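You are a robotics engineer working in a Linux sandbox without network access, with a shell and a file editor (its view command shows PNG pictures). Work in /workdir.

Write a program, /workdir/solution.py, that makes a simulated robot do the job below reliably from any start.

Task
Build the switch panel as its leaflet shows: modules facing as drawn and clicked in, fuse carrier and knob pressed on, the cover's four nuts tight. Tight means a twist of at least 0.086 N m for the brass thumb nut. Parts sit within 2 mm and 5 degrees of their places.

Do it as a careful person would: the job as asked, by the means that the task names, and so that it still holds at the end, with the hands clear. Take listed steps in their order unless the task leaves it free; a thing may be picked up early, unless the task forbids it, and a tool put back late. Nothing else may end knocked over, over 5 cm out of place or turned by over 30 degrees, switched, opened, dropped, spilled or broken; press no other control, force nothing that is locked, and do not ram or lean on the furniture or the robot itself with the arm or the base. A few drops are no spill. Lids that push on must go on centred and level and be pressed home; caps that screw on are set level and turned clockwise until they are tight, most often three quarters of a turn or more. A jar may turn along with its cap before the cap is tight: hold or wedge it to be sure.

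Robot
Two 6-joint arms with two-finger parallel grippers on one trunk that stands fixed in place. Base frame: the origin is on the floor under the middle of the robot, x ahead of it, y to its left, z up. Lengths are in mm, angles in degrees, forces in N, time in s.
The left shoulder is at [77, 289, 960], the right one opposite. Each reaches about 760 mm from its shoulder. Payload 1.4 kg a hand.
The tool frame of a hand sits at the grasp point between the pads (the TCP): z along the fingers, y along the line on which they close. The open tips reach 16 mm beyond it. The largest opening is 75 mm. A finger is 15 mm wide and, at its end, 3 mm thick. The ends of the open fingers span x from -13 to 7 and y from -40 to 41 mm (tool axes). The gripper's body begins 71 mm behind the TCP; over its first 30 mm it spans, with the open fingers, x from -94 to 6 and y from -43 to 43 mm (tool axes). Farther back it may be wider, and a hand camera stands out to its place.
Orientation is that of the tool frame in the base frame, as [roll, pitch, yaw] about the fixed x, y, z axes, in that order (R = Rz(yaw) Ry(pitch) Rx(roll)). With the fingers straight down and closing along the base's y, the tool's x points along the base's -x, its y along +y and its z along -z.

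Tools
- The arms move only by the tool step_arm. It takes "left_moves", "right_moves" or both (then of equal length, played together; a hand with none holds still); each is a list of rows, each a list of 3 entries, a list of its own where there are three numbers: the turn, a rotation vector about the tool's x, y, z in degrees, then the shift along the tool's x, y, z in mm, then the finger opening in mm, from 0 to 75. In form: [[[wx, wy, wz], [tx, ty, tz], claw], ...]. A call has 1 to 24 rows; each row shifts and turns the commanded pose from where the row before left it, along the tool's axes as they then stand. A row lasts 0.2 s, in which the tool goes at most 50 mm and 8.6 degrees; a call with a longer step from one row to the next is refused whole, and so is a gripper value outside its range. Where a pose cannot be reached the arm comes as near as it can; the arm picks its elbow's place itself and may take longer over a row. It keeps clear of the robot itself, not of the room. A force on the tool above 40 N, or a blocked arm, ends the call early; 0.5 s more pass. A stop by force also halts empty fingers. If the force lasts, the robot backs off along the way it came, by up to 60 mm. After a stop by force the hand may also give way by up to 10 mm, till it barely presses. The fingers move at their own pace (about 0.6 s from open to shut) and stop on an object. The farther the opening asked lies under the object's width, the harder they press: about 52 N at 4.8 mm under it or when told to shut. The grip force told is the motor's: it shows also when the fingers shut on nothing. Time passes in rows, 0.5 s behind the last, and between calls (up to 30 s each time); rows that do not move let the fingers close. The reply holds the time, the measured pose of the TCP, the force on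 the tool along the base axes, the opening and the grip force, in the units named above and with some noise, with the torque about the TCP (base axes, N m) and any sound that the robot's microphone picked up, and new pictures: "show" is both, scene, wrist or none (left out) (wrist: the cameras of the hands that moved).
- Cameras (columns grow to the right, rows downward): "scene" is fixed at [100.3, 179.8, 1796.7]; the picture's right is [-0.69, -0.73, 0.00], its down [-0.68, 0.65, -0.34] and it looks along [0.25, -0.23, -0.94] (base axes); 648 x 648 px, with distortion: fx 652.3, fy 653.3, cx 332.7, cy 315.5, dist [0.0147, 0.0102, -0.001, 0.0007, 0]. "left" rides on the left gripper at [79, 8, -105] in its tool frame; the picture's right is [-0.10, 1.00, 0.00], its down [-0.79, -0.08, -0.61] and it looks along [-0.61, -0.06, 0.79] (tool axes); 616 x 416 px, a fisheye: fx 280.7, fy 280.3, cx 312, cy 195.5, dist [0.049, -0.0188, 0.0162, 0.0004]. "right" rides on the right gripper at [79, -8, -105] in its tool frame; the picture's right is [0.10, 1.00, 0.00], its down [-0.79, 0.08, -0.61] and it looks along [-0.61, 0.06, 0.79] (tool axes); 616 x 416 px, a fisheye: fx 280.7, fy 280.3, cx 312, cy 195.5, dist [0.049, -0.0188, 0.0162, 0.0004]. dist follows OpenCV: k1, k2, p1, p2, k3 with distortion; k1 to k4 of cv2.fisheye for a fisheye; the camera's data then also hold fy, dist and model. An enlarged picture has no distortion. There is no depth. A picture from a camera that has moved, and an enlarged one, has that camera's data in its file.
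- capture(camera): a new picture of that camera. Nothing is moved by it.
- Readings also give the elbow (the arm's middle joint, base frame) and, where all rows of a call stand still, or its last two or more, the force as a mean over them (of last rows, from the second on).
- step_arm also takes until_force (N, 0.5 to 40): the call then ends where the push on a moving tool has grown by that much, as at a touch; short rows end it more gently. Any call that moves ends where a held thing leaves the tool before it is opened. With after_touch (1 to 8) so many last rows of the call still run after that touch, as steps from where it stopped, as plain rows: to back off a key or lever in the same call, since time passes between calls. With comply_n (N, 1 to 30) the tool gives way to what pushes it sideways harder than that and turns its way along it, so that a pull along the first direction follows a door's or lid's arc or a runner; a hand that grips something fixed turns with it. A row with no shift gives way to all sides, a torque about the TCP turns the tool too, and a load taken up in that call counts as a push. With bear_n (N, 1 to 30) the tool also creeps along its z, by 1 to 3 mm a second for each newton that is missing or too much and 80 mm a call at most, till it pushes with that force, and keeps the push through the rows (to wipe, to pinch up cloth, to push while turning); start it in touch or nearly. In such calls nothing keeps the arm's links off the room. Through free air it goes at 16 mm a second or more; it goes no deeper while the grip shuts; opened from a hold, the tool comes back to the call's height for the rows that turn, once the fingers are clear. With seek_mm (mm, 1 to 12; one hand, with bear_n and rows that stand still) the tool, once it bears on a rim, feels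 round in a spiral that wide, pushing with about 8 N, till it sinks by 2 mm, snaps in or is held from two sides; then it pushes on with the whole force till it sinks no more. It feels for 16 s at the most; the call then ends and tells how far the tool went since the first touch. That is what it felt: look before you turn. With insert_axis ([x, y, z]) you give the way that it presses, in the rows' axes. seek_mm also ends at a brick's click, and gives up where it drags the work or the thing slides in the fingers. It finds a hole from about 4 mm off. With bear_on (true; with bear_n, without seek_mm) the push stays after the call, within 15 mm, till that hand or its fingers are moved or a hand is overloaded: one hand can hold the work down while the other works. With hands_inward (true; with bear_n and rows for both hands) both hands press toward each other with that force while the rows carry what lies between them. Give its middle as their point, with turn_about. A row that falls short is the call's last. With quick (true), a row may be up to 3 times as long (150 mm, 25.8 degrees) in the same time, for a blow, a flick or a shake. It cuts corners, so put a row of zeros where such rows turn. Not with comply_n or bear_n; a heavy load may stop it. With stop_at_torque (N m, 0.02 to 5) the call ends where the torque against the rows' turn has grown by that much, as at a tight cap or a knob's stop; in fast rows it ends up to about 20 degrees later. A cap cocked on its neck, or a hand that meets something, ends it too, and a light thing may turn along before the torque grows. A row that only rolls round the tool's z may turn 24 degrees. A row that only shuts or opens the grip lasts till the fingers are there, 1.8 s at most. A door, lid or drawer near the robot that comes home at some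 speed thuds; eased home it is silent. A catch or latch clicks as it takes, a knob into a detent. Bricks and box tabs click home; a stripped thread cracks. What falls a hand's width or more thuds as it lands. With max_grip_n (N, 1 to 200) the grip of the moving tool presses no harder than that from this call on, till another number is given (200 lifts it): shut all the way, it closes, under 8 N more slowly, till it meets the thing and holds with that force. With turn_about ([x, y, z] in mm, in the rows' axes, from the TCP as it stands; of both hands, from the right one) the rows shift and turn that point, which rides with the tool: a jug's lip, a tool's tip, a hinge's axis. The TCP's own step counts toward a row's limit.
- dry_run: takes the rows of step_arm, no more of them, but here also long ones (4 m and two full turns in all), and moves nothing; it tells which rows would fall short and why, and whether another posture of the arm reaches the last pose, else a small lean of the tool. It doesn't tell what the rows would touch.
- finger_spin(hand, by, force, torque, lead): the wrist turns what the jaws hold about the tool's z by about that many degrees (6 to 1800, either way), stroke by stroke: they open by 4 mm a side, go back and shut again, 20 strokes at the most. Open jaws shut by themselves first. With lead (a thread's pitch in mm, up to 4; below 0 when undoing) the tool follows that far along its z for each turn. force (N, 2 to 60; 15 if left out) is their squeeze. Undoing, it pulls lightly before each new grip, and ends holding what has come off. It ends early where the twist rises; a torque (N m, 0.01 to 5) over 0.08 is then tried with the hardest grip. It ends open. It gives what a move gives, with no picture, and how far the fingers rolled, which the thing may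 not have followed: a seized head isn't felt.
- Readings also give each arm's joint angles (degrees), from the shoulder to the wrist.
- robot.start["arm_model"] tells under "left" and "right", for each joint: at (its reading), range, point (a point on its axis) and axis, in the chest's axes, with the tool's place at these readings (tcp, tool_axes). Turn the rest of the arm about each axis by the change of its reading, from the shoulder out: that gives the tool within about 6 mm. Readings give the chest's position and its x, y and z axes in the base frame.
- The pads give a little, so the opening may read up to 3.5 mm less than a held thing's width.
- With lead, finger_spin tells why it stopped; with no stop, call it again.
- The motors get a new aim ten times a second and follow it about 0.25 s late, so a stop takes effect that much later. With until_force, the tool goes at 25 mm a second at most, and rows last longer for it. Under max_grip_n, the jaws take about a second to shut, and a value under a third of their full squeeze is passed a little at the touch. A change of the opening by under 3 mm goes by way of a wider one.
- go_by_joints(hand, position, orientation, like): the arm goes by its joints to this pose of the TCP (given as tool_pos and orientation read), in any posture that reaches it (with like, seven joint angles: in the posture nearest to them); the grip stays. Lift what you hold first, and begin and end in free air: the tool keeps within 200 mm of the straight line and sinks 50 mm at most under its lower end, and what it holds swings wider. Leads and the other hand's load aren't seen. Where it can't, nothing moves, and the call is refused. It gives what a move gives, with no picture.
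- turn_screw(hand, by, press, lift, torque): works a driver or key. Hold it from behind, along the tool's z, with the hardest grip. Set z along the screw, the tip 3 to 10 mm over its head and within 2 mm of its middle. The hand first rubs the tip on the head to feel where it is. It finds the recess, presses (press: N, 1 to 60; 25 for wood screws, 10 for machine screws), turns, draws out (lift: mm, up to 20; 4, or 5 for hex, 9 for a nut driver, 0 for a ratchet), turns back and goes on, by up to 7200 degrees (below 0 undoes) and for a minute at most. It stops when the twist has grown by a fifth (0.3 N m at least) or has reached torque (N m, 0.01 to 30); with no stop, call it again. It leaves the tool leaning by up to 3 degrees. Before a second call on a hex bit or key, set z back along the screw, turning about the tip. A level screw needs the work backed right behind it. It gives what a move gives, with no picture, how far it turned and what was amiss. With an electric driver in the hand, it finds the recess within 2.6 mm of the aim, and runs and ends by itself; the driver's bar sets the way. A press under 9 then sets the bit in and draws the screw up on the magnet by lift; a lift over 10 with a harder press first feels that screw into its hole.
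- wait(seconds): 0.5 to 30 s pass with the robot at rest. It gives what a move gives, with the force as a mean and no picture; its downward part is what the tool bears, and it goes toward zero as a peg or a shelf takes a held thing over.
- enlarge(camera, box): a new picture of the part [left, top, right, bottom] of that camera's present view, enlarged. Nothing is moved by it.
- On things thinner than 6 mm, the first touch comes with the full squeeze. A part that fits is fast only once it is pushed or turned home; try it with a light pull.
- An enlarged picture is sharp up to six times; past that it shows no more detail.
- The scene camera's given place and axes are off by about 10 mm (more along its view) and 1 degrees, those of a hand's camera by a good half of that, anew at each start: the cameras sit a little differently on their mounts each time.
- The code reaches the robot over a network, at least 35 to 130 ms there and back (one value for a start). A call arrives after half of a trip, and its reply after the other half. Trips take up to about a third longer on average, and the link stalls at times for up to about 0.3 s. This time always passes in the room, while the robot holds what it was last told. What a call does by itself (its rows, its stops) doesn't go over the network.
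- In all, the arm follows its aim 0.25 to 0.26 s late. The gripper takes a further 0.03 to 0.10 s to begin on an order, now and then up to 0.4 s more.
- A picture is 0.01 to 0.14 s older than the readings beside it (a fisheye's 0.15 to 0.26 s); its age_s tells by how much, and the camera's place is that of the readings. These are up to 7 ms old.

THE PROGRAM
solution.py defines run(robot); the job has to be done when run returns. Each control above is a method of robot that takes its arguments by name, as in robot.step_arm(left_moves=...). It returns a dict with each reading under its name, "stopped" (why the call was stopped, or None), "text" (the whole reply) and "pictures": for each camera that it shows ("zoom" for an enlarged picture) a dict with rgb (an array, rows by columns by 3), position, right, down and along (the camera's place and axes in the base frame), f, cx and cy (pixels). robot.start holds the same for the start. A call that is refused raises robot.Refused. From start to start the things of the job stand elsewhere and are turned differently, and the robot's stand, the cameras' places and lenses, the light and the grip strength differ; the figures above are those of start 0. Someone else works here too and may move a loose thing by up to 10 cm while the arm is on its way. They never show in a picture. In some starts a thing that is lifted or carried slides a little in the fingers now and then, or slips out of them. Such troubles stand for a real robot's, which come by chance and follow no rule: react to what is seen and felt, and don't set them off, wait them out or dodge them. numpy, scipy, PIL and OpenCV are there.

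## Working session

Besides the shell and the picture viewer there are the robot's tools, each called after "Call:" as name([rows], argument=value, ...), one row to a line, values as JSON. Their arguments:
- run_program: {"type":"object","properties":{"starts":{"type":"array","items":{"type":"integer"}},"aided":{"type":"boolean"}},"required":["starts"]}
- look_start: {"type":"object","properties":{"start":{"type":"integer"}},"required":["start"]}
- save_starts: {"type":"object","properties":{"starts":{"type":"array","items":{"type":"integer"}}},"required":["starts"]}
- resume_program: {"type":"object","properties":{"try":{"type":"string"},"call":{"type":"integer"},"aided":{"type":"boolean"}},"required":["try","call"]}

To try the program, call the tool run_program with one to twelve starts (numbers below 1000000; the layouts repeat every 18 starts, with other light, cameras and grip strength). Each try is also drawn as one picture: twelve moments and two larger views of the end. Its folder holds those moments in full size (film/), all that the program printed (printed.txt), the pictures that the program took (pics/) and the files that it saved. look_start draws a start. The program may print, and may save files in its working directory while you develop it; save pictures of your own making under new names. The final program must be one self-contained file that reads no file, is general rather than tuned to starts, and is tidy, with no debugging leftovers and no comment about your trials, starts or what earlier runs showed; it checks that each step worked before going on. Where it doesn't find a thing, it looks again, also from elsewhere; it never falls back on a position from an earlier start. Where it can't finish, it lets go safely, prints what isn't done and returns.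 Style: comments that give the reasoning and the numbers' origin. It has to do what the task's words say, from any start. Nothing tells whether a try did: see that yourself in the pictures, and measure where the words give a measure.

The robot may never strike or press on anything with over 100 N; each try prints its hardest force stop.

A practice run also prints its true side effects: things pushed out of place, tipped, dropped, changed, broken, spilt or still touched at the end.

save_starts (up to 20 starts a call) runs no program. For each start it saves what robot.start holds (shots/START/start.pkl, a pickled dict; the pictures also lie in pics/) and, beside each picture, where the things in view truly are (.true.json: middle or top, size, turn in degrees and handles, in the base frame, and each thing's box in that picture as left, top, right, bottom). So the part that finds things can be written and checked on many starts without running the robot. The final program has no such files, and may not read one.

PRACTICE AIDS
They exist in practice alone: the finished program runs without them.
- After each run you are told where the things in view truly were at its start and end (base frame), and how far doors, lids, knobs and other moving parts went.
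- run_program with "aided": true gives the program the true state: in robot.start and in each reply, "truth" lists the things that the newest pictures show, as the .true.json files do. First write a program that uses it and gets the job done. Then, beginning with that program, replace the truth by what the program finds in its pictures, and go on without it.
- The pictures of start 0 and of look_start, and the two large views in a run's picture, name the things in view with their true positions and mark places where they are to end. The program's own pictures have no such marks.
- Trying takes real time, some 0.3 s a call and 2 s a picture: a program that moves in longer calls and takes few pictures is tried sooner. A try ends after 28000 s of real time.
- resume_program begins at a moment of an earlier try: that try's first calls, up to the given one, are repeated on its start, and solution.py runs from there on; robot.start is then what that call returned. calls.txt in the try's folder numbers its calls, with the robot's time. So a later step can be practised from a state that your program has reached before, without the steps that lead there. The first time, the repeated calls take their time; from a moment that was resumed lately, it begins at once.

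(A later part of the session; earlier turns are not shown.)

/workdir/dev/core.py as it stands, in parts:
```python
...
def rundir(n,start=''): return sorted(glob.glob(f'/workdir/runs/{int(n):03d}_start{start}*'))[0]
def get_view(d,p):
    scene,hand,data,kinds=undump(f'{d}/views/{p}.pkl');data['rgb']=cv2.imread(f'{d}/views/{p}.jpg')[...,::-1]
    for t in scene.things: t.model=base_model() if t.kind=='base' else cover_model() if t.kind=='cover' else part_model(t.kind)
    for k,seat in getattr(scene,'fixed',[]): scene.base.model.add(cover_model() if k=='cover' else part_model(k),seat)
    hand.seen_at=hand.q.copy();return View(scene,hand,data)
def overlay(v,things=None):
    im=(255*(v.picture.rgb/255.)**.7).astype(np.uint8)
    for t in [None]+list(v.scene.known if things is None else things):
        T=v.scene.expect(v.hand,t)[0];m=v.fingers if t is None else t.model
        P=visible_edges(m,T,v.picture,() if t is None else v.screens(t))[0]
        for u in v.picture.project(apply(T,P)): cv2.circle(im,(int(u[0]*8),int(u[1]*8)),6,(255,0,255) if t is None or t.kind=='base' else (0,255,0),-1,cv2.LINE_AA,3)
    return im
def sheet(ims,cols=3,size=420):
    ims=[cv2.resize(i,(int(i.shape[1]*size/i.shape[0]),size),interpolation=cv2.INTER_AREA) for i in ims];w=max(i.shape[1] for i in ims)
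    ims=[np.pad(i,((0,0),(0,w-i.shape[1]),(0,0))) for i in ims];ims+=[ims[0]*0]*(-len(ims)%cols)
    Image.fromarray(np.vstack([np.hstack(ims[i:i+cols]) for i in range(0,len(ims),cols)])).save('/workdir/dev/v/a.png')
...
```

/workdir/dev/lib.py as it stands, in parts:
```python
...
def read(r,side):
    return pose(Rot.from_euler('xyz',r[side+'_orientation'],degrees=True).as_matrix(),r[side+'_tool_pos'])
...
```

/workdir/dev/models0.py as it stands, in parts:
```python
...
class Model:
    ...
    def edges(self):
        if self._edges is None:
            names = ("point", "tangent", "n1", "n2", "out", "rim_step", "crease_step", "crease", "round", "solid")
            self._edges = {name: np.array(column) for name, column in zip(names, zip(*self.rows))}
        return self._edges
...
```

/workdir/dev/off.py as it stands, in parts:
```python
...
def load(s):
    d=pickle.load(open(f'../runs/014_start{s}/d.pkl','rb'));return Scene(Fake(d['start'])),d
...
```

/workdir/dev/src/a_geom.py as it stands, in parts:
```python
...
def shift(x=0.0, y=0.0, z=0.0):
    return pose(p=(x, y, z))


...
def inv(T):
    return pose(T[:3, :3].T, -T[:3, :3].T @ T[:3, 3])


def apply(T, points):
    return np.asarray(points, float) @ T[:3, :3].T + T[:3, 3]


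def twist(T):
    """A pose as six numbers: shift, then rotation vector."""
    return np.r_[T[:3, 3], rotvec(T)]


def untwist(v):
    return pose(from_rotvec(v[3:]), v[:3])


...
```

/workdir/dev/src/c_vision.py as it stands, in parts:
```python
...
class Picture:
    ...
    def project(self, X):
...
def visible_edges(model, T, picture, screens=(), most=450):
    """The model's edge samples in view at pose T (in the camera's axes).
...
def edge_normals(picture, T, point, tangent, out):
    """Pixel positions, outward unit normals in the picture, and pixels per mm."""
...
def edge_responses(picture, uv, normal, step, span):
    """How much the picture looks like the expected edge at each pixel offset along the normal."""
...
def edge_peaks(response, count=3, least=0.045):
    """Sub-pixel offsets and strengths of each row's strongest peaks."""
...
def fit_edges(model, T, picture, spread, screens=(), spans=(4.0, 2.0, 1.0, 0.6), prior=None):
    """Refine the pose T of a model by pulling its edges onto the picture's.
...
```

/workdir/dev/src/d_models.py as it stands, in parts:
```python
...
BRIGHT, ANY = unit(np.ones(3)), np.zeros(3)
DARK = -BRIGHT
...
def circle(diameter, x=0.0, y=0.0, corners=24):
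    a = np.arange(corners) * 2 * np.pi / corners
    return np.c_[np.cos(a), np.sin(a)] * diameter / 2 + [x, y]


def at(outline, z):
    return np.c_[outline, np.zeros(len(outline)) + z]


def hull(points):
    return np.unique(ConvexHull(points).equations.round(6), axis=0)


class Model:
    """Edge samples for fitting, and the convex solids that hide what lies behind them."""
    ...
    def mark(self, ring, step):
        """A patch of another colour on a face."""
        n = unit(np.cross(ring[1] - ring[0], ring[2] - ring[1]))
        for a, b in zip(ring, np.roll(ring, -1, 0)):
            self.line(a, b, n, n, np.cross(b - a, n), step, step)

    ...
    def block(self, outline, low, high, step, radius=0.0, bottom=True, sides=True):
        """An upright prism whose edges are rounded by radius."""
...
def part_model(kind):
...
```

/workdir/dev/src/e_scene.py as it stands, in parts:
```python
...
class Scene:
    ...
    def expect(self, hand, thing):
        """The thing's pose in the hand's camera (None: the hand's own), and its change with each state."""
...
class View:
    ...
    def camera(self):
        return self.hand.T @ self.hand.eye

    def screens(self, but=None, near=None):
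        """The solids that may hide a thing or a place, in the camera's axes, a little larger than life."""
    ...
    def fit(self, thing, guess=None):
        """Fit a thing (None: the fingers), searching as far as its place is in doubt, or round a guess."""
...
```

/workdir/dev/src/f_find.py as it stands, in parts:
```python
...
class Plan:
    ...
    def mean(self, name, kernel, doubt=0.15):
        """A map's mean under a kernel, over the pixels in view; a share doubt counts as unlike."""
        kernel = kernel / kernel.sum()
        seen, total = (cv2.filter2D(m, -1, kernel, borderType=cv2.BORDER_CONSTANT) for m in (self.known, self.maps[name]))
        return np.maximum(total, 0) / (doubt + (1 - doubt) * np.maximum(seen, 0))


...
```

View /workdir/dev/v/a.png

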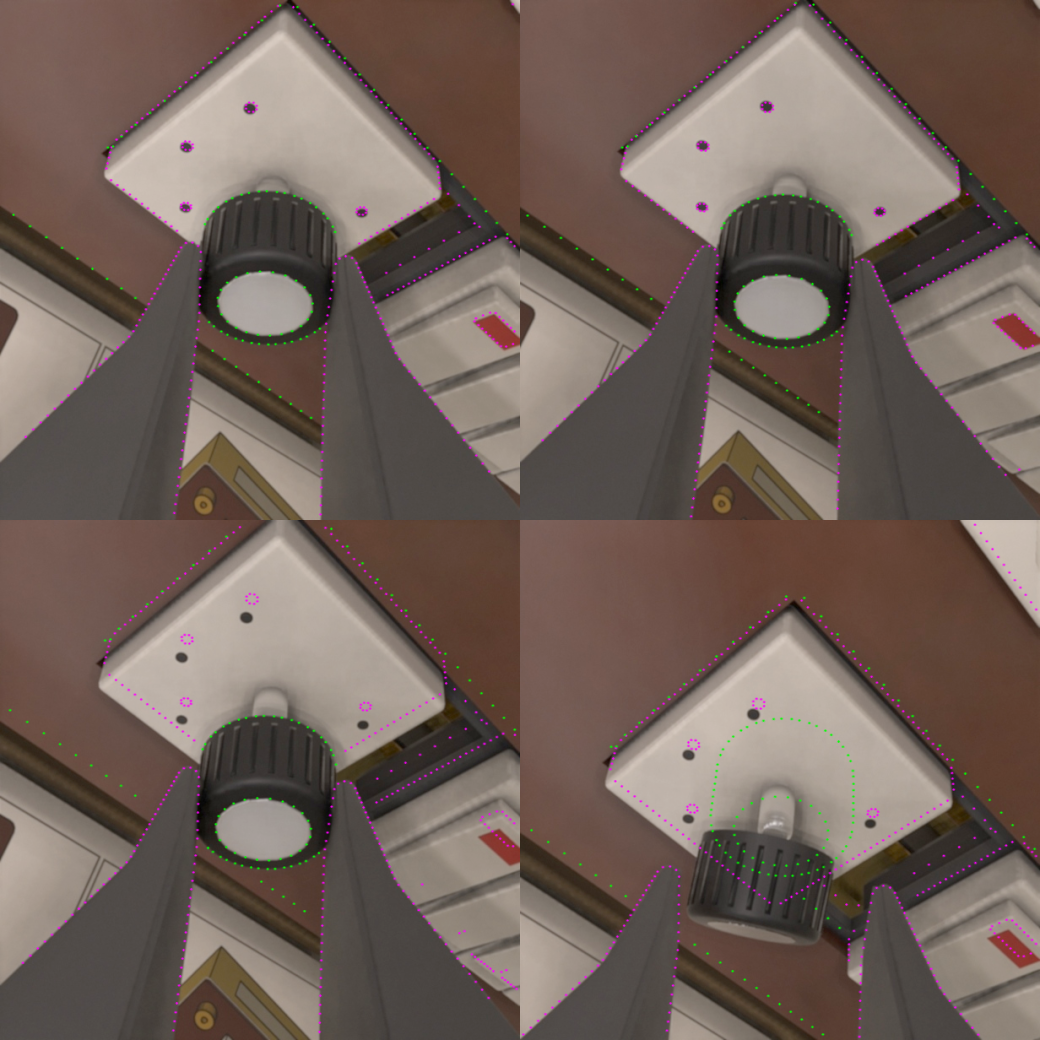

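```bash
cd /workdir/dev; cat core.py show.py; cat ../runs/028_start19/track.txt; python3 - <<'EOF'
import json,glob
f=sorted(glob.glob('/workdir/shots/19/pics/*scene*.true.json'))
print(f)
t=json.load(open(f[0]));t=t['things'] if isinstance(t,dict) else t
for x in t:
    if any(w in x['name'] for w in('knob','carrier','dimmer','fuse','nut')): print({k:v for k,v in x.items() if k!='box'})
EOF
```

```text
import glob,pickle,sys,time,json
from PIL import Image
for _f in sorted(glob.glob('/workdir/dev/src/*.py'))+['/workdir/dev/hooks.py']: exec(compile(open(_f).read(),_f,'exec'))
def log(*a): print(*a)
def track_log(*a): pass
View.__init__=_init
def rundir(n,start=''): return sorted(glob.glob(f'/workdir/runs/{int(n):03d}_start{start}*'))[0]
def get_view(d,p):
    scene,hand,data,kinds=undump(f'{d}/views/{p}.pkl');data['rgb']=cv2.imread(f'{d}/views/{p}.jpg')[...,::-1]
    for t in scene.things: t.model=base_model() if t.kind=='base' else cover_model() if t.kind=='cover' else part_model(t.kind)
    for k,seat in getattr(scene,'fixed',[]): scene.base.model.add(cover_model() if k=='cover' else part_model(k),seat)
    hand.seen_at=hand.q.copy();return View(scene,hand,data)
def overlay(v,things=None):
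    im=(255*(v.picture.rgb/255.)**.7).astype(np.uint8)
    for t in [None]+list(v.scene.known if things is None else things):
        T=v.scene.expect(v.hand,t)[0];m=v.fingers if t is None else t.model
        P=visible_edges(m,T,v.picture,() if t is None else v.screens(t))[0]
        for u in v.picture.project(apply(T,P)): cv2.circle(im,(int(u[0]*8),int(u[1]*8)),6,(255,0,255) if t is None or t.kind=='base' else (0,255,0),-1,cv2.LINE_AA,3)
    return im
def sheet(ims,cols=3,size=420):
    ims=[cv2.resize(i,(int(i.shape[1]*size/i.shape[0]),size),interpolation=cv2.INTER_AREA) for i in ims];w=max(i.shape[1] for i in ims)
    ims=[np.pad(i,((0,0),(0,w-i.shape[1]),(0,0))) for i in ims];ims+=[ims[0]*0]*(-len(ims)%cols)
    Image.fromarray(np.vstack([np.hstack(ims[i:i+cols]) for i in range(0,len(ims),cols)])).save('/workdir/dev/v/a.png')
def draw_boxes(v,im,boxes,clip):
    for T,h in boxes:
        c=np.array(list(itertools.product((-1,1),repeat=3)))*h
        for a in c:
            for e in c:
                if (a!=e).sum()==1:
                    P=apply(T,np.linspace(a,e,500));P=P[(P[:,2]>739)&(P[:,0]<clip)];X=apply(inv(v.camera),P);X=X[X[:,2]>0]
                    for u in v.picture.project(X):
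                        if 0<=u[0]<im.shape[1] and 0<=u[1]<im.shape[0]: im[int(u[1]),int(u[0])]=(255,255,0)
    return im

def next_view(v,d,p):
    """the view p seen with the scene as it stands after v"""
    w=get_view(d,p);h=v.scene.hands[w.scene.hands.index(w.hand)];h.q,h.sense,h.width=w.hand.q,w.hand.sense,w.hand.width
    w.scene,w.hand=v.scene,h;v.scene.arrive(h);return w
def tr(v,t,least=.55):
    f=v.fit(t);b=v.scene.expect(v.hand,t)[0];sd=np.sqrt(np.diag(v.scene.doubt(v.scene.expect(v.hand,t)[1])));ok=f.share>least and v.scene.absorb(v.hand,t,f)
    print(t.kind,ok,round(f.share,2),f.count,'chi',round(getattr(f,'chi',-1),1),twist(inv(b)@f.T),'sd',sd);return f
# python3 show.py RUN[_START] p1 p2 ... [raw] [cols=N] [size=N]
from core import *
a=sys.argv[1:];d=rundir(*a[0].split('_'));o=dict(x.split('=') for x in a if '=' in x)
vs=[get_view(d,p) for p in a[1:] if p.isdigit()]
sheet([(255*(v.picture.rgb/255.)**.7).astype(np.uint8) if 'raw' in a else overlay(v) for v in vs],int(o.get('cols',3)),int(o.get('size',420)))
p1 right zoom knob 1 1.0 68 chi 8.6 [ 1.34  3.85  2.65 -0.36 -0.02  1.36]
p2 right zoom knob 1 0.98 84 chi 1.0 [ 0.21  0.64  0.5  -0.23  0.11 -0.1 ]
p3 right zoom knob 1 1.0 60 chi 0.8 [-0.46 -0.09 -0.02 -0.34 -0.    2.95]
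p4 right wide base 1 0.86 385 chi 0.6 [ 0.43  1.03 -0.31  0.14 -0.18 -0.33]
p4 right wide nut 0 0.0 0 chi -1 [0. 0. 0. 0. 0. 0.]
p4 right wide nut 1 0.75 58 chi 0.2 [-0.23  0.44  0.17 -0.04 -0.01  0.17]
p4 right wide nut 0 0.6 36 chi -1 [-0.57 -0.04 -0.42 -0.04 -0.05  0.04]
p4 right wide knob 1 0.82 49 chi 4.1 [ 0.01 -0.54 -0.13 -3.1  -0.58 -0.03]
p5 right zoom cover 1 1.0 32 chi 9.6 [-2.95 -3.12 -0.23 -0.35  0.21  0.57]
p5 right zoom base 1 0.77 117 chi 20.7 [-0.88  1.76 -2.49  0.82 -0.81  0.03]
p5 right zoom knob 1 0.98 59 chi 6.7 [ 0.1  -0.02 -0.27  1.99 -0.16  0.2 ]
p6 right zoom cover 1 1.0 47 chi 0.2 [-0.1  -0.55  0.49 -0.14  0.08  0.02]
p6 right zoom base 1 0.77 134 chi 10.2 [-0.55  1.1  -1.32  0.53 -0.68 -0.27]
p6 right zoom knob 1 0.98 59 chi 0.3 [ 0.03 -0.04 -0.06  0.23 -0.08  0.45]
p7 right zoom cover 1 0.98 48 chi 0.5 [ 0.07 -0.19  0.43  0.06  0.16  0.08]
p7 right zoom base 1 0.78 137 chi 4.5 [-0.19  0.41 -0.29  0.33 -0.51 -0.15]
p7 right zoom knob 1 0.98 59 chi 0.1 [ 0.04 -0.01 -0.02  0.04 -0.07  0.6 ]
p8 right zoom cover 1 1.0 47 chi 0.4 [-0.15 -0.68  0.24 -0.22  0.11  0.16]
p8 right zoom base 1 0.77 136 chi 4.9 [-0.27  0.6  -0.82  0.36 -0.49 -0.11]
p8 right zoom knob 1 0.98 59 chi 0.0 [-0.04 -0.03 -0.07  0.04  0.01  0.28]
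p9 right zoom cover 1 0.98 46 chi 0.3 [ 0.05 -0.42  0.21 -0.18  0.18  0.1 ]
p9 right zoom base 1 0.78 140 chi 3.9 [-0.25  0.63 -0.67  0.35 -0.41 -0.18]
p9 right zoom knob 1 0.98 60 chi 0.0 [-0.01  0.02 -0.01  0.14  0.    0.21]
p10 right zoom cover 1 1.0 45 chi 2.6 [ 0.39 -1.28 -0.94 -0.5   0.06  0.18]
p10 right zoom base 1 0.77 137 chi 4.6 [-0.39  0.77 -1.    0.44 -0.3  -0.11]
p10 right zoom knob 1 0.98 60 chi 0.1 [ 0.    0.05 -0.02  0.3  -0.02  0.28]
p11 right zoom cover 1 1.0 45 chi 2.2 [ 0.4  -1.2  -0.81 -0.45  0.03  0.18]
p11 right zoom base 1 0.76 137 chi 4.2 [-0.27  0.68 -0.88  0.37 -0.35 -0.15]
p11 right zoom knob 1 0.98 60 chi 0.1 [ 0.    0.08  0.01  0.36 -0.04  0.2 ]
p12 right zoom cover 1 1.0 45 chi 3.6 [ 0.4  -1.17 -1.15 -0.53  0.1   0.13]
p12 right zoom base 1 0.77 137 chi 3.1 [-0.32  0.56 -0.79  0.32 -0.22 -0.11]
p12 right zoom knob 1 0.98 60 chi 0.4 [ 0.01  0.11 -0.01  0.65 -0.04  0.37]
p13 right zoom cover 1 1.0 44 chi 7.2 [-1.15  1.42  2.97  0.43  0.44  0.05]
p13 right zoom base 1 0.77 139 chi 3.6 [ 0.07 -0.04  0.75  0.27 -0.2  -0.02]
p13 right zoom knob 1 1.0 60 chi 0.2 [ 0.02  0.13  0.06  0.46 -0.05  0.28]
p14 right zoom cover 1 0.84 49 chi 1.5 [-0.54  0.81  1.93  0.12  0.23  0.04]
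p14 right zoom base 1 0.77 177 chi 1.2 [ 0.    0.18  0.04  0.15 -0.28 -0.03]
p14 right zoom knob 0 0.29 22 chi -1 [ 0.74 -1.04  9.5   4.44 -0.57 -0.15]
p14 right zoom knob 0 0.44 38 chi -1 [ -3.34 -12.34  -0.26  -4.8    4.48   4.81]
[]Traceback (most recent call last):
  File "<stdin>", line 4, in <module>
IndexError: list index out of range
```

```bash
cd /workdir/dev; cat src/c_vision.py | sed -n 1,200p; ls /workdir/shots | tr '\n' ' '
```

```text
# ----------------------------------------------------------------------------------------------
# Pictures, and fitting a model's edges to them
# ----------------------------------------------------------------------------------------------

class Picture:
    """A picture with its lens. Points are given in the camera's axes (right, down, along)."""

    def __init__(self, data):
        self.rgb = np.asarray(data["rgb"])[..., :3]
        self.f = np.array([data["f"], data.get("fy", data["f"])], float)
        self.c = np.array([data["cx"], data["cy"]], float)
        self.dist = data["dist"] if data.get("model") == "fisheye" else None
        self.told = pose(Rotation.from_matrix(np.array([data["right"], data["down"], data["along"]]).T).as_matrix(),
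                         data["position"])
        self.smooth = cv2.GaussianBlur(self.rgb.astype(np.float32), (0, 0), 0.8)

    def project(self, X):
        X = np.asarray(X, float)
        if self.dist is None:
            return X[..., :2] / np.maximum(X[..., 2:], 1e-3) * self.f + self.c
        r = np.hypot(X[..., 0], X[..., 1])[..., None] + 1e-9
        a = np.arctan2(r, X[..., 2:])
        k, a2 = self.dist, a * a
        return X[..., :2] / r * a * (1 + a2 * (k[0] + a2 * (k[1] + a2 * (k[2] + a2 * k[3])))) * self.f + self.c

    def inside(self, uv, margin=3):
        h, w = self.rgb.shape[:2]
        ok = (uv[..., 0] > margin) & (uv[..., 0] < w - 1 - margin) & (uv[..., 1] > margin) & (uv[..., 1] < h - 1 - margin)
        if self.dist is not None:  # the fisheye's corners are black
            ok &= np.linalg.norm(uv - self.c, axis=-1) < 1.08 * self.f[0]
        return ok

    def sample(self, uv):
        """Colours at a 2-D array of pixel positions."""
        uv = uv.astype(np.float32)
        return cv2.remap(self.smooth, uv[..., 0], uv[..., 1], cv2.INTER_LINEAR, borderMode=cv2.BORDER_REPLICATE)


def hidden(points, eye, planes, margin=0.0):
    """Which points lie behind a convex solid (rows n, d with n.x + d < 0 inside) seen from eye."""
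    a = planes[:, :3] @ eye + planes[:, 3] - margin
    b = (points - eye) @ planes[:, :3].T
    t = -a / np.where(np.abs(b) < 1e-9, 1e-9, b)
    enter = np.where(b < 0, t, 0).max(axis=1)
    leave = np.where(b >= 0, t, 1).min(axis=1)
    return enter < np.minimum(leave, 1)


def moved_solid(T, planes, margin=0.0):
    """A convex solid put at pose T and grown by a margin."""
    n = planes[:, :3] @ T[:3, :3].T
    return np.c_[n, planes[:, 3] - n @ T[:3, 3] - margin]


def thinned(items, most):
    return items[np.linspace(0, len(items) - 1, min(len(items), most)).astype(int)]


def visible_edges(model, T, picture, screens=(), most=450):
    """The model's edge samples in view at pose T (in the camera's axes).

    Gives points, tangents and outward directions in the model's axes, the colour step that is
    expected across each, and which are details. Screens are solids (camera's axes) in the way.
    """
    e = model.edges
    eye = inv(T)[:3, 3]
    view = unit(eye - e["point"])
    a, b = (e["n1"] * view).sum(1), (e["n2"] * view).sum(1)
    rim = (np.maximum(a, b) > 0.05) & (np.minimum(a, b) <= 0.0)
    crease = (np.minimum(a, b) > 0.12) & e["crease"]
    out = unit(np.cross(e["tangent"], view))
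    out *= np.sign((out * e["out"]).sum(1))[:, None]
    # A rounded edge shows its outline one radius off the axis of the rounding.
    point = e["point"] + out * e["radius"][:, None]
    keep = np.flatnonzero(rim | crease)
    X = apply(T, point[keep])
    keep = thinned(keep[(X[:, 2] > 20) & picture.inside(picture.project(X))], 3 * most)
    for k, planes in enumerate(model.solids):
        keep = keep[(e["solid"][keep] == k) | ~hidden(point[keep], eye, planes, -0.2)]
    for planes in screens:
        keep = keep[~hidden(apply(T, point[keep]), np.zeros(3), planes)]
    keep = thinned(keep, most)
    step = np.where(rim[:, None], e["rim_step"], e["crease_step"])
    return point[keep], e["tangent"][keep], out[keep], step[keep], e["detail"][keep]


def edge_normals(picture, T, point, tangent, out):
    """Pixel positions, outward unit normals in the picture, and pixels per mm."""
    X = apply(T, point)
    uv = picture.project(X)
    along = unit(picture.project(X + 0.1 * tangent @ T[:3, :3].T) - uv)
    normal = np.c_[-along[:, 1], along[:, 0]]
    across = ((picture.project(X + 0.1 * out @ T[:3, :3].T) - uv) * normal).sum(1) / 0.1
    return uv, normal * np.sign(across)[:, None], np.abs(across)


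def edge_responses(picture, uv, normal, step, span):
    """How much the picture looks like the expected edge at each pixel offset along the normal."""
    offsets = np.arange(-span - 1, span + 2)
    along = np.c_[normal[:, 1], -normal[:, 0]]
    line = uv[:, None] + offsets[None, :, None] * normal[:, None]
    profile = sum(picture.sample(line + k * along[:, None]) for k in (-1.5, 0, 1.5)) / 3
    # Relative to the local brightness, so that light and shade count alike.
    slope = (profile[:, :-2] - profile[:, 2:]) / (profile[:, 1:-1].mean(2, keepdims=True) + 25)
    signed = (slope * step[:, None]).sum(2)
    return np.where(step.any(1)[:, None], np.maximum(signed, 0), np.linalg.norm(slope, axis=2))


def edge_peaks(response, count=3, least=0.045):
    """Sub-pixel offsets and strengths of each row's strongest peaks."""
    a, b, c = response[:, :-2], response[:, 1:-1], response[:, 2:]
    height = np.where((b >= a) & (b > c) & (b > least), b, 0)
    best = np.argsort(-height, axis=1)[:, :count]
    a, b, c, height = (np.take_along_axis(m, best, 1) for m in (a, b, c, height))
    offset = best + 1 - response.shape[1] // 2 + np.clip(0.5 * (a - c) / np.minimum(a - 2 * b + c, -1e-6), -0.5, 0.5)
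    return offset, np.where(height > 0.3 * height[:, :1], height, 0)


def pixel_jacobian(picture, T, point, normal):
    """Change of each point's offset along its normal with a twist of the model about its origin."""
    X = apply(T, point)
    uv = picture.project(X)
    g = np.stack([((picture.project(X + 0.05 * T[:3, k]) - uv) * normal).sum(1) / 0.05 for k in range(3)], 1)
    return np.c_[g, np.radians(np.cross(point, g))]


class Fit:
    """A model's pose T in the camera's axes, with the share and number of edge samples found.

    details is the share found of the marks that tell kinds and turns apart. info and gradient are
    the normal equations that the picture alone gives at T.
    """

    def __init__(self, T, share=0.0, count=0, details=0.0, info=None, gradient=None):
        self.T, self.share, self.count, self.details, self.info, self.gradient = T, share, count, details, info, gradient


def fit_edges(model, T, picture, spread, screens=(), spans=(4.0, 2.0, 1.0, 0.6), prior=None):
    """Refine the pose T of a model by pulling its edges onto the picture's.

    spread: how far (6 numbers or a covariance, in the model's axes) it may lie from the prior pose.
    spans: how far (mm) to either side the edges are sought in each round.
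    """
    spread = np.asarray(spread, float)
    pull = np.linalg.inv(spread) if spread.ndim == 2 else np.diag(spread ** -2.0)
    prior = T if prior is None else prior
    for span_mm in spans:
        point, tangent, out, step, detail = visible_edges(model, T, picture, screens)
        if len(point) < 12:
            return Fit(T)
        uv, normal, scale = edge_normals(picture, T, point, tangent, out)
        span = int(max(3, span_mm * np.median(scale)))
        offset, strength = edge_peaks(edge_responses(picture, uv, normal, step, span + 1))
        J = pixel_jacobian(picture, T, point, normal)
        # Neighbouring samples share their errors, so the picture counts as 40 samples at the most.
        worth = min(1.0, 40.0 / len(point))
        for width in np.geomspace(max(span / 2, 1.0), max(span / 6, 0.6), 4):
            miss = offset - ((picture.project(apply(T, point)) - uv) * normal).sum(1)[:, None]
            liking = np.sqrt(np.minimum(strength, 0.5) / 0.5) / (1 + (miss / width) ** 2) ** 2
            pick = liking.argmax(1)[:, None]
            miss, weight = np.take_along_axis(miss, pick, 1)[:, 0], np.take_along_axis(liking, pick, 1)[:, 0]
            w = weight * worth / max(0.5, width / 2) ** 2
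            info, gradient = J.T @ (J * w[:, None]), J.T @ (w * miss)
            change = np.linalg.solve(info + pull, gradient + pull @ twist(inv(T) @ prior))
            T = T @ untwist(change)
    found = (weight > 0) & (np.abs(miss) < np.maximum(1.3, 0.3 * scale))
    return Fit(T, found.mean(), found.sum(), found[detail].sum() / (detail.sum() + 1), info, gradient - info @ change)


def scan(model, poses, picture, axes, reach, screens=(), keep=2):
    """Slide each of the poses along two axes (camera's axes) by up to reach; the best few places."""
    grid = np.stack(np.meshgrid(*[np.linspace(-reach, reach, 21)] * 2), -1).reshape(-1, 2)
    found, slopes = [], None
    for T in poses:
        point, tangent, out, step, _ = visible_edges(model, T, picture, screens, 120)
        if len(point) < 12:
            continue
        uv, normal, scale = edge_normals(picture, T, point, tangent, out)
        if slopes is None:  # blurred so that no edge falls between the grid's places
            blur = max(0.8, 0.06 * reach * np.median(scale))
            smooth = cv2.GaussianBlur(picture.rgb.astype(np.float32), (0, 0), blur)
            level = (smooth.mean(2, keepdims=True) + 25) * 8 / (2.5 * blur)
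            slopes = [cv2.Sobel(smooth, -1, *order) / level for order in ((1, 0), (0, 1))]
        moves = np.array([picture.project(apply(T, point) + axis) - uv for axis in axes])
        where = (uv + np.einsum("ga,apc->gpc", grid, moves)).astype(np.float32)
        dx, dy = (cv2.remap(slope, where, None, cv2.INTER_LINEAR) for slope in slopes)
        nx, ny = normal.T[:, :, None].astype(np.float32)
        across, along = dx * nx + dy * ny, np.linalg.norm(dx * ny - dy * nx, axis=2)
        strength = np.where(step.any(1), -(across * step).sum(2), np.linalg.norm(across, axis=2))
        score = (np.maximum(strength - along, 0) / (np.abs(strength) + 0.15)).sum(1) / (len(point) + 10)
        for _ in range(keep):
            best = score.argmax()
            found.append((score[best], shift(*grid[best] @ axes) @ T))
            score[np.linalg.norm(grid - grid[best], axis=1) < reach / 3] = -1
    return sorted(found, key=lambda entry: -entry[0])[:keep]
0 1 10 11 12 13 14 15 16 17 2 3 4 5 6 7 8 9 
```

```bash
cd /workdir/dev; cat > t1.py <<'EOF'
from core import *
d=rundir(28,19)
for p in (4,7,9,14):
    v=get_view(d,p);sc=v.scene;B=sc.expect(v.hand,sc.base)[0]
    knob=[t for t in sc.things if t.kind=='knob'][0]
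    print('p',p,'tool in base',apply(inv(sc.base.T),v.hand.T[:3,3]), 'eye',apply(inv(sc.base.T),v.camera[:3,3]))
    for kind,seat in sc.fixed:
        T=B@seat;m=part_model(kind)
        f=fit_edges(m,T,v.picture,(10,10,10,.3,.3,.3),v.screens(sc.base),(3,2,1,.6))
        if f.count>15: print('  ',kind,round(f.share,2),f.count,twist(inv(T)@f.T))
    T=sc.expect(v.hand,knob)[0];f=fit_edges(knob.model,T,v.picture,(10,10,10,1,1,1),v.screens(knob),(3,2,1,.6))
    print('   knob',round(f.share,2),f.count,twist(inv(B@shift(67.5,37,60))@f.T))
v=get_view(d,14);sc=v.scene;B=sc.expect(v.hand,sc.base)[0]
f=fit_edges(part_model('dimmer'),B@shift(67.5,37,29),v.picture,(10,10,10,.3,.3,.3),v.screens(sc.base),(3,2,1,.6))
im=(255*(v.picture.rgb/255.)**.7).astype(np.uint8)
for z in (30,40):
    for u in v.picture.project(apply(f.T,at(circle(6),z))): cv2.circle(im,(int(u[0]*8),int(u[1]*8)),5,(0,255,0),-1,cv2.LINE_AA,3)
u=v.picture.project(apply(f.T,[0,0,35])).astype(int);a=im[u[1]-110:u[1]+110,u[0]-110:u[0]+110]
v=get_view(d,2);b=overlay(v);v=get_view(d,3);c=overlay(v)
sheet([cv2.resize(a,None,fx=3,fy=3,interpolation=cv2.INTER_CUBIC),b,c],3,450)
EOF
python3 t1.py; python3 - <<'EOF'
import json,glob
f=sorted(glob.glob('/workdir/shots/1/pics/*scene*.true.json'))
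t=json.load(open(f[0]));t=t['things'] if isinstance(t,dict) else t
for x in t:
    if any(w in x['name'] for w in('knob','carrier','dimmer','fuse')): print({k:v for k,v in x.items() if k!='box'})
EOF
```

```text
p 4 tool in base [ 63.28  32.68 116.13] eye [137.84 -41.2  204.32]
   fuse base 0.63 100 [-0.08  1.83 -0.65 -0.01  0.01 -0.01]
   lamp 0.54 63 [ 3.16  0.42  0.81 -0.    0.02 -0.03]
   rocker 0.42 41 [ 1.02  0.68  0.44  0.01  0.01 -0.02]
   rocker 0.55 47 [-1.96  1.9  -3.31 -0.05 -0.03  0.02]
   rocker 0.9 64 [ 0.96  0.91 -0.78 -0.01 -0.02  0.04]
   dimmer 0.94 151 [ 0.37  0.3   0.49 -0.02  0.03 -0.02]
   usb 0.62 139 [ 7.44  0.43  5.41 -0.01  0.01 -0.02]
   socket 0.68 127 [ 3.98  0.99  3.47 -0.02 -0.02  0.01]
   socket 0.62 116 [ 4.09  0.92  2.89 -0.03 -0.02 -0.03]
   socket 0.78 98 [ 2.45  0.86  2.42 -0.01 -0.02 -0.06]
   knob 0.73 44 [  -6.52   -1.79   32.33   -0.04    1.1  -134.44]
p 7 tool in base [69.58 34.9  96.58] eye [143.11 -39.22 185.44]
   rocker 1.0 42 [-0.04 -0.26  0.78 -0.07 -0.    0.12]
   dimmer 0.76 98 [-0.47  0.2   0.3   0.49 -0.61  0.02]
   knob 0.98 59 [   0.21   -0.18   13.19   -0.36   -0.48 -134.36]
p 9 tool in base [68.61 35.82 95.37] eye [142.44 -39.11 183.29]
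   rocker 1.0 43 [-0.03 -0.37  0.16 -0.08  0.01  0.11]
   dimmer 0.78 100 [-0.45  0.12 -0.4   0.41 -0.6   0.03]
   knob 0.98 59 [  -0.86    0.93   11.93   -0.46   -0.04 -134.11]
p 14 tool in base [ 69.34  34.54 103.02] eye [141.8  -40.05 192.36]
   rocker 0.94 48 [-0.18  0.49  2.59 -0.03  0.1   0.2 ]
   dimmer 0.69 116 [-0.66  1.06  1.74  0.42 -0.53  0.08]
   knob 0.12 10 [   9.12   -9.82    9.03    0.86   -3.22 -133.58]
{'name': 'grey fuse base', 'centre': [582.0, -168.0, 755.0], 'size': [22.0, 45.0, 30.0], 'yaw': -105.0, 'tilt': 0, 'foot_top_z': [740.0, 770.0]}
{'name': 'dimmer module', 'centre': [336.0, -155.0, 760.0], 'size': [44.0, 45.0, 40.0], 'yaw': 82.0, 'tilt': 0, 'foot_top_z': [740.0, 780.0]}
{'name': 'blue fuse carrier', 'centre': [587.0, -277.0, 751.0], 'size': [16.0, 32.0, 22.0], 'yaw': -109.0, 'tilt': 0, 'foot_top_z': [740.0, 762.0]}
{'name': 'black dimmer knob', 'centre': [443.0, -279.0, 747.0], 'size': [24.0, 24.0, 15.0], 'yaw': 177.0, 'tilt': 0, 'foot_top_z': [740.0, 755.0]}
```

View /workdir/dev/v/a.png

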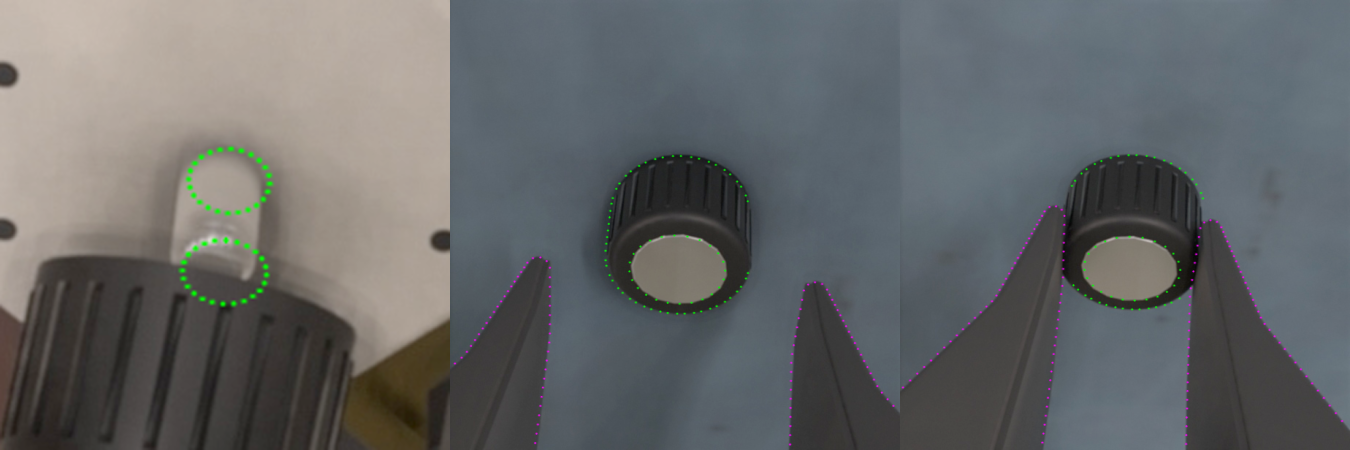

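```bash
cd /workdir/dev; cat > shape.py <<'EOF'
from core import *
from scipy.optimize import least_squares
def shape_fit(make,p0,sd,views,tilt=1.0,span=.7,show=True):
    """views: (view, T in camera axes, screens, extra(T)->residuals or None). Fits shape parameters and poses together."""
    p=np.array(p0,float);Ts=[T for _,T,_,_ in views]
    for it in range(4):
        m=make(*p);obs=[]
        for k,(v,T0,scr,_) in enumerate(views):
            T=Ts[k]=fit_edges(m,Ts[k],v.picture,(8,8,8,tilt,tilt,3),scr,(2,1,.6),T0).T
            P,t,o,step,det=visible_edges(m,T,v.picture,scr);uv,n,sc=edge_normals(v.picture,T,P,t,o)
            off,st=edge_peaks(edge_responses(v.picture,uv,n,step,int(span*np.median(sc))+2));ok=st[:,0]>0
            idx=np.array([np.linalg.norm(m.edges['point']-x,axis=1).argmin() for x in P])
            obs.append((idx[ok],o[ok],(uv+off[:,:1]*n)[ok],n[ok],np.median(sc)))
        def res(x):
            e=make(*x[:len(p)]).edges;r=[(x[:len(p)]-p0)/sd*.03]
            for k,((v,T0,scr,extra),(idx,o,uv,n,sc)) in enumerate(zip(views,obs)):
                T=Ts[k]@untwist(x[len(p)+6*k:][:6])
                r.append(((v.picture.project(apply(T,e['point'][idx]+o*e['radius'][idx,None]))-uv)*n).sum(1)/sc)
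                r.append(twist(inv(T0)@T)[3:]/[tilt,tilt,3]*.1)
                if extra: r.append(extra(T))
            return np.concatenate(r)
        s=least_squares(res,np.r_[p,np.zeros(6*len(views))],loss='soft_l1',f_scale=.08,diff_step=None,x_scale=1.0)
        p=s.x[:len(p)];Ts=[T@untwist(s.x[len(p)+6*k:][:6]) for k,T in enumerate(Ts)]
    print('params',p,'rms',np.sqrt(np.mean(s.fun**2)).round(3),'median',np.median(np.abs(s.fun)).round(3))
    return p,Ts
def draw(v,m,T,scr,half=130):
    im=(255*(v.picture.rgb/255.)**.6).astype(np.uint8);im=cv2.resize(im,None,fx=2,fy=2,interpolation=cv2.INTER_CUBIC)
    uv=v.picture.project(apply(T,visible_edges(m,T,v.picture,scr)[0]))*2+.5
    for u in uv: cv2.circle(im,(int(u[0]*8),int(u[1]*8)),8,(0,255,0),-1,cv2.LINE_AA,3)
    c=np.clip(uv.mean(0).astype(int),2*half,np.array(im.shape[1::-1])-2*half);return im[c[1]-2*half:c[1]+2*half,c[0]-2*half:c[0]+2*half]
EOF
cat > t1.py <<'EOF'
from shape import *
d=rundir(28,19)
def make(D,H,r,Db,zb,dd,dz):
    m=Model(50);m.block(circle(D,corners=48),-30,H,DARK,r,bottom=False,sides=False);m.solids[-1]=hull(np.r_[at(circle(D),zb+.5),at(circle(D),H)])
    m.block(circle(Db,corners=48),zb,H-4,DARK,.5,sides=True);m.mark(at(circle(dd,corners=48),dz),BRIGHT);return m
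views=[]
for p in (1,2,3,7,8,10):
    v=get_view(d,p);sc=v.scene;knob=[t for t in sc.things if t.kind=='knob'][0];T=v.fit(knob).T
    views.append((v,T,v.screens(knob),None))
p,Ts=shape_fit(make,(24,15,2,24,0,16,15.3),np.array([.02,1,1,1,1,1,.03]),views)
for (v,_,scr,_),T in zip(views[3:],Ts[3:]):
    sc=v.scene;B=sc.expect(v.hand,sc.base)[0]@shift(67.5,37,29)
    f=fit_edges(part_model('dimmer'),B,v.picture,(10,10,10,2,2,2),v.screens(sc.base),(3,2,1,.6));print(round(f.share,2),twist(inv(B)@f.T),twist(inv(f.T@shift(z=30))@T))
sheet([draw(v,make(*p),T,scr,110) for (v,_,scr,_),T in list(zip(views,Ts))[1:5:2]],3,600)
EOF
python3 t1.py
```

```text
params [24.   18.78  2.   22.08  1.45 20.61 15.3 ] rms 0.055 median 0.022
0.76 [-0.23  0.23  0.38  0.64 -1.02 -0.18] [   4.68   -3.11   17.73   -0.97   -0.65 -133.78]
0.76 [-0.59  0.03 -0.39  0.56 -1.04 -0.05] [   3.98   -2.46   17.18   -1.02   -0.33 -133.71]
0.76 [-1.3   0.44 -3.11 -0.67  0.47  0.4 ] [   3.05   -3.74   18.41    1.31    0.12 -134.26]
```

View /workdir/dev/v/a.png

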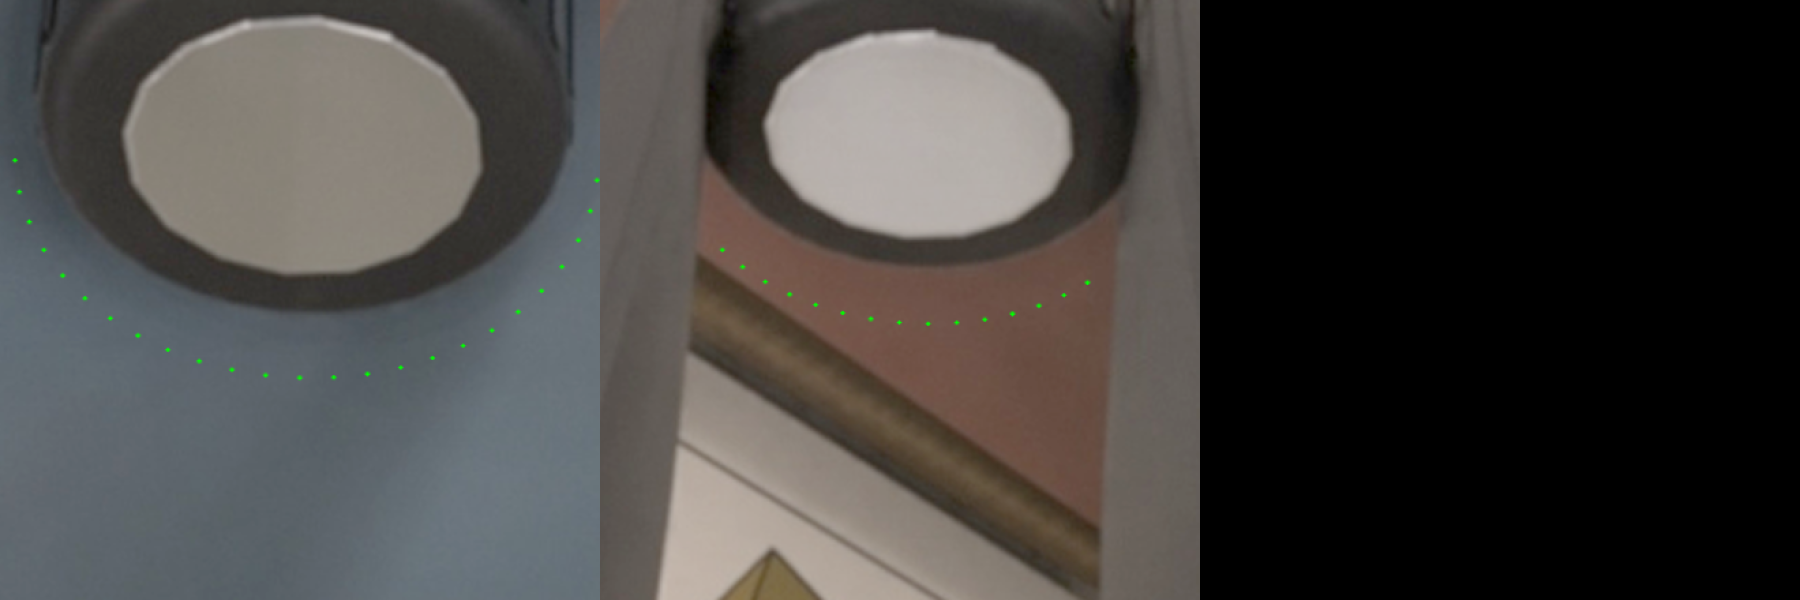

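```bash
cd /workdir/dev; python3 - <<'EOF'
s=open('shape.py').read()
s=s.replace("P,t,o,step,det=visible_edges(m,T,v.picture,scr);","m2=make(*p);m2.edges['detail']=np.arange(len(m2.edges['point']));P,t,o,step,idx=visible_edges(m2,T,v.picture,scr);")
s=s.replace("            idx=np.array([np.linalg.norm(m.edges['point']-x,axis=1).argmin() for x in P])\n","")
s=s.replace("c=np.clip(uv.mean(0).astype(int),2*half,np.array(im.shape[1::-1])-2*half)","half=int(np.ptp(uv,axis=0).max()/4+15);c=np.clip(((uv.max(0)+uv.min(0))/2).astype(int),2*half,np.array(im.shape[1::-1])-2*half)")
open('shape.py','w').write(s)
EOF
sed -i 's/\[1:5:2\]\],3,600)/[1:5:2]],2,500)/' t1.py; python3 t1.py
```

```text
params [24.   15.25  2.45 24.11 -0.02 16.11 15.3 ] rms 0.079 median 0.024
0.76 [-0.23  0.23  0.38  0.64 -1.02 -0.18] [  -1.35    2.69   10.91   -1.84    0.11 -133.71]
0.76 [-0.59  0.03 -0.39  0.56 -1.04 -0.05] [  -2.05    3.37   10.41   -1.83    0.42 -133.66]
0.76 [-1.3   0.44 -3.11 -0.67  0.47  0.4 ] [  -2.74    2.43   11.63    0.73    1.1  -134.12]
```

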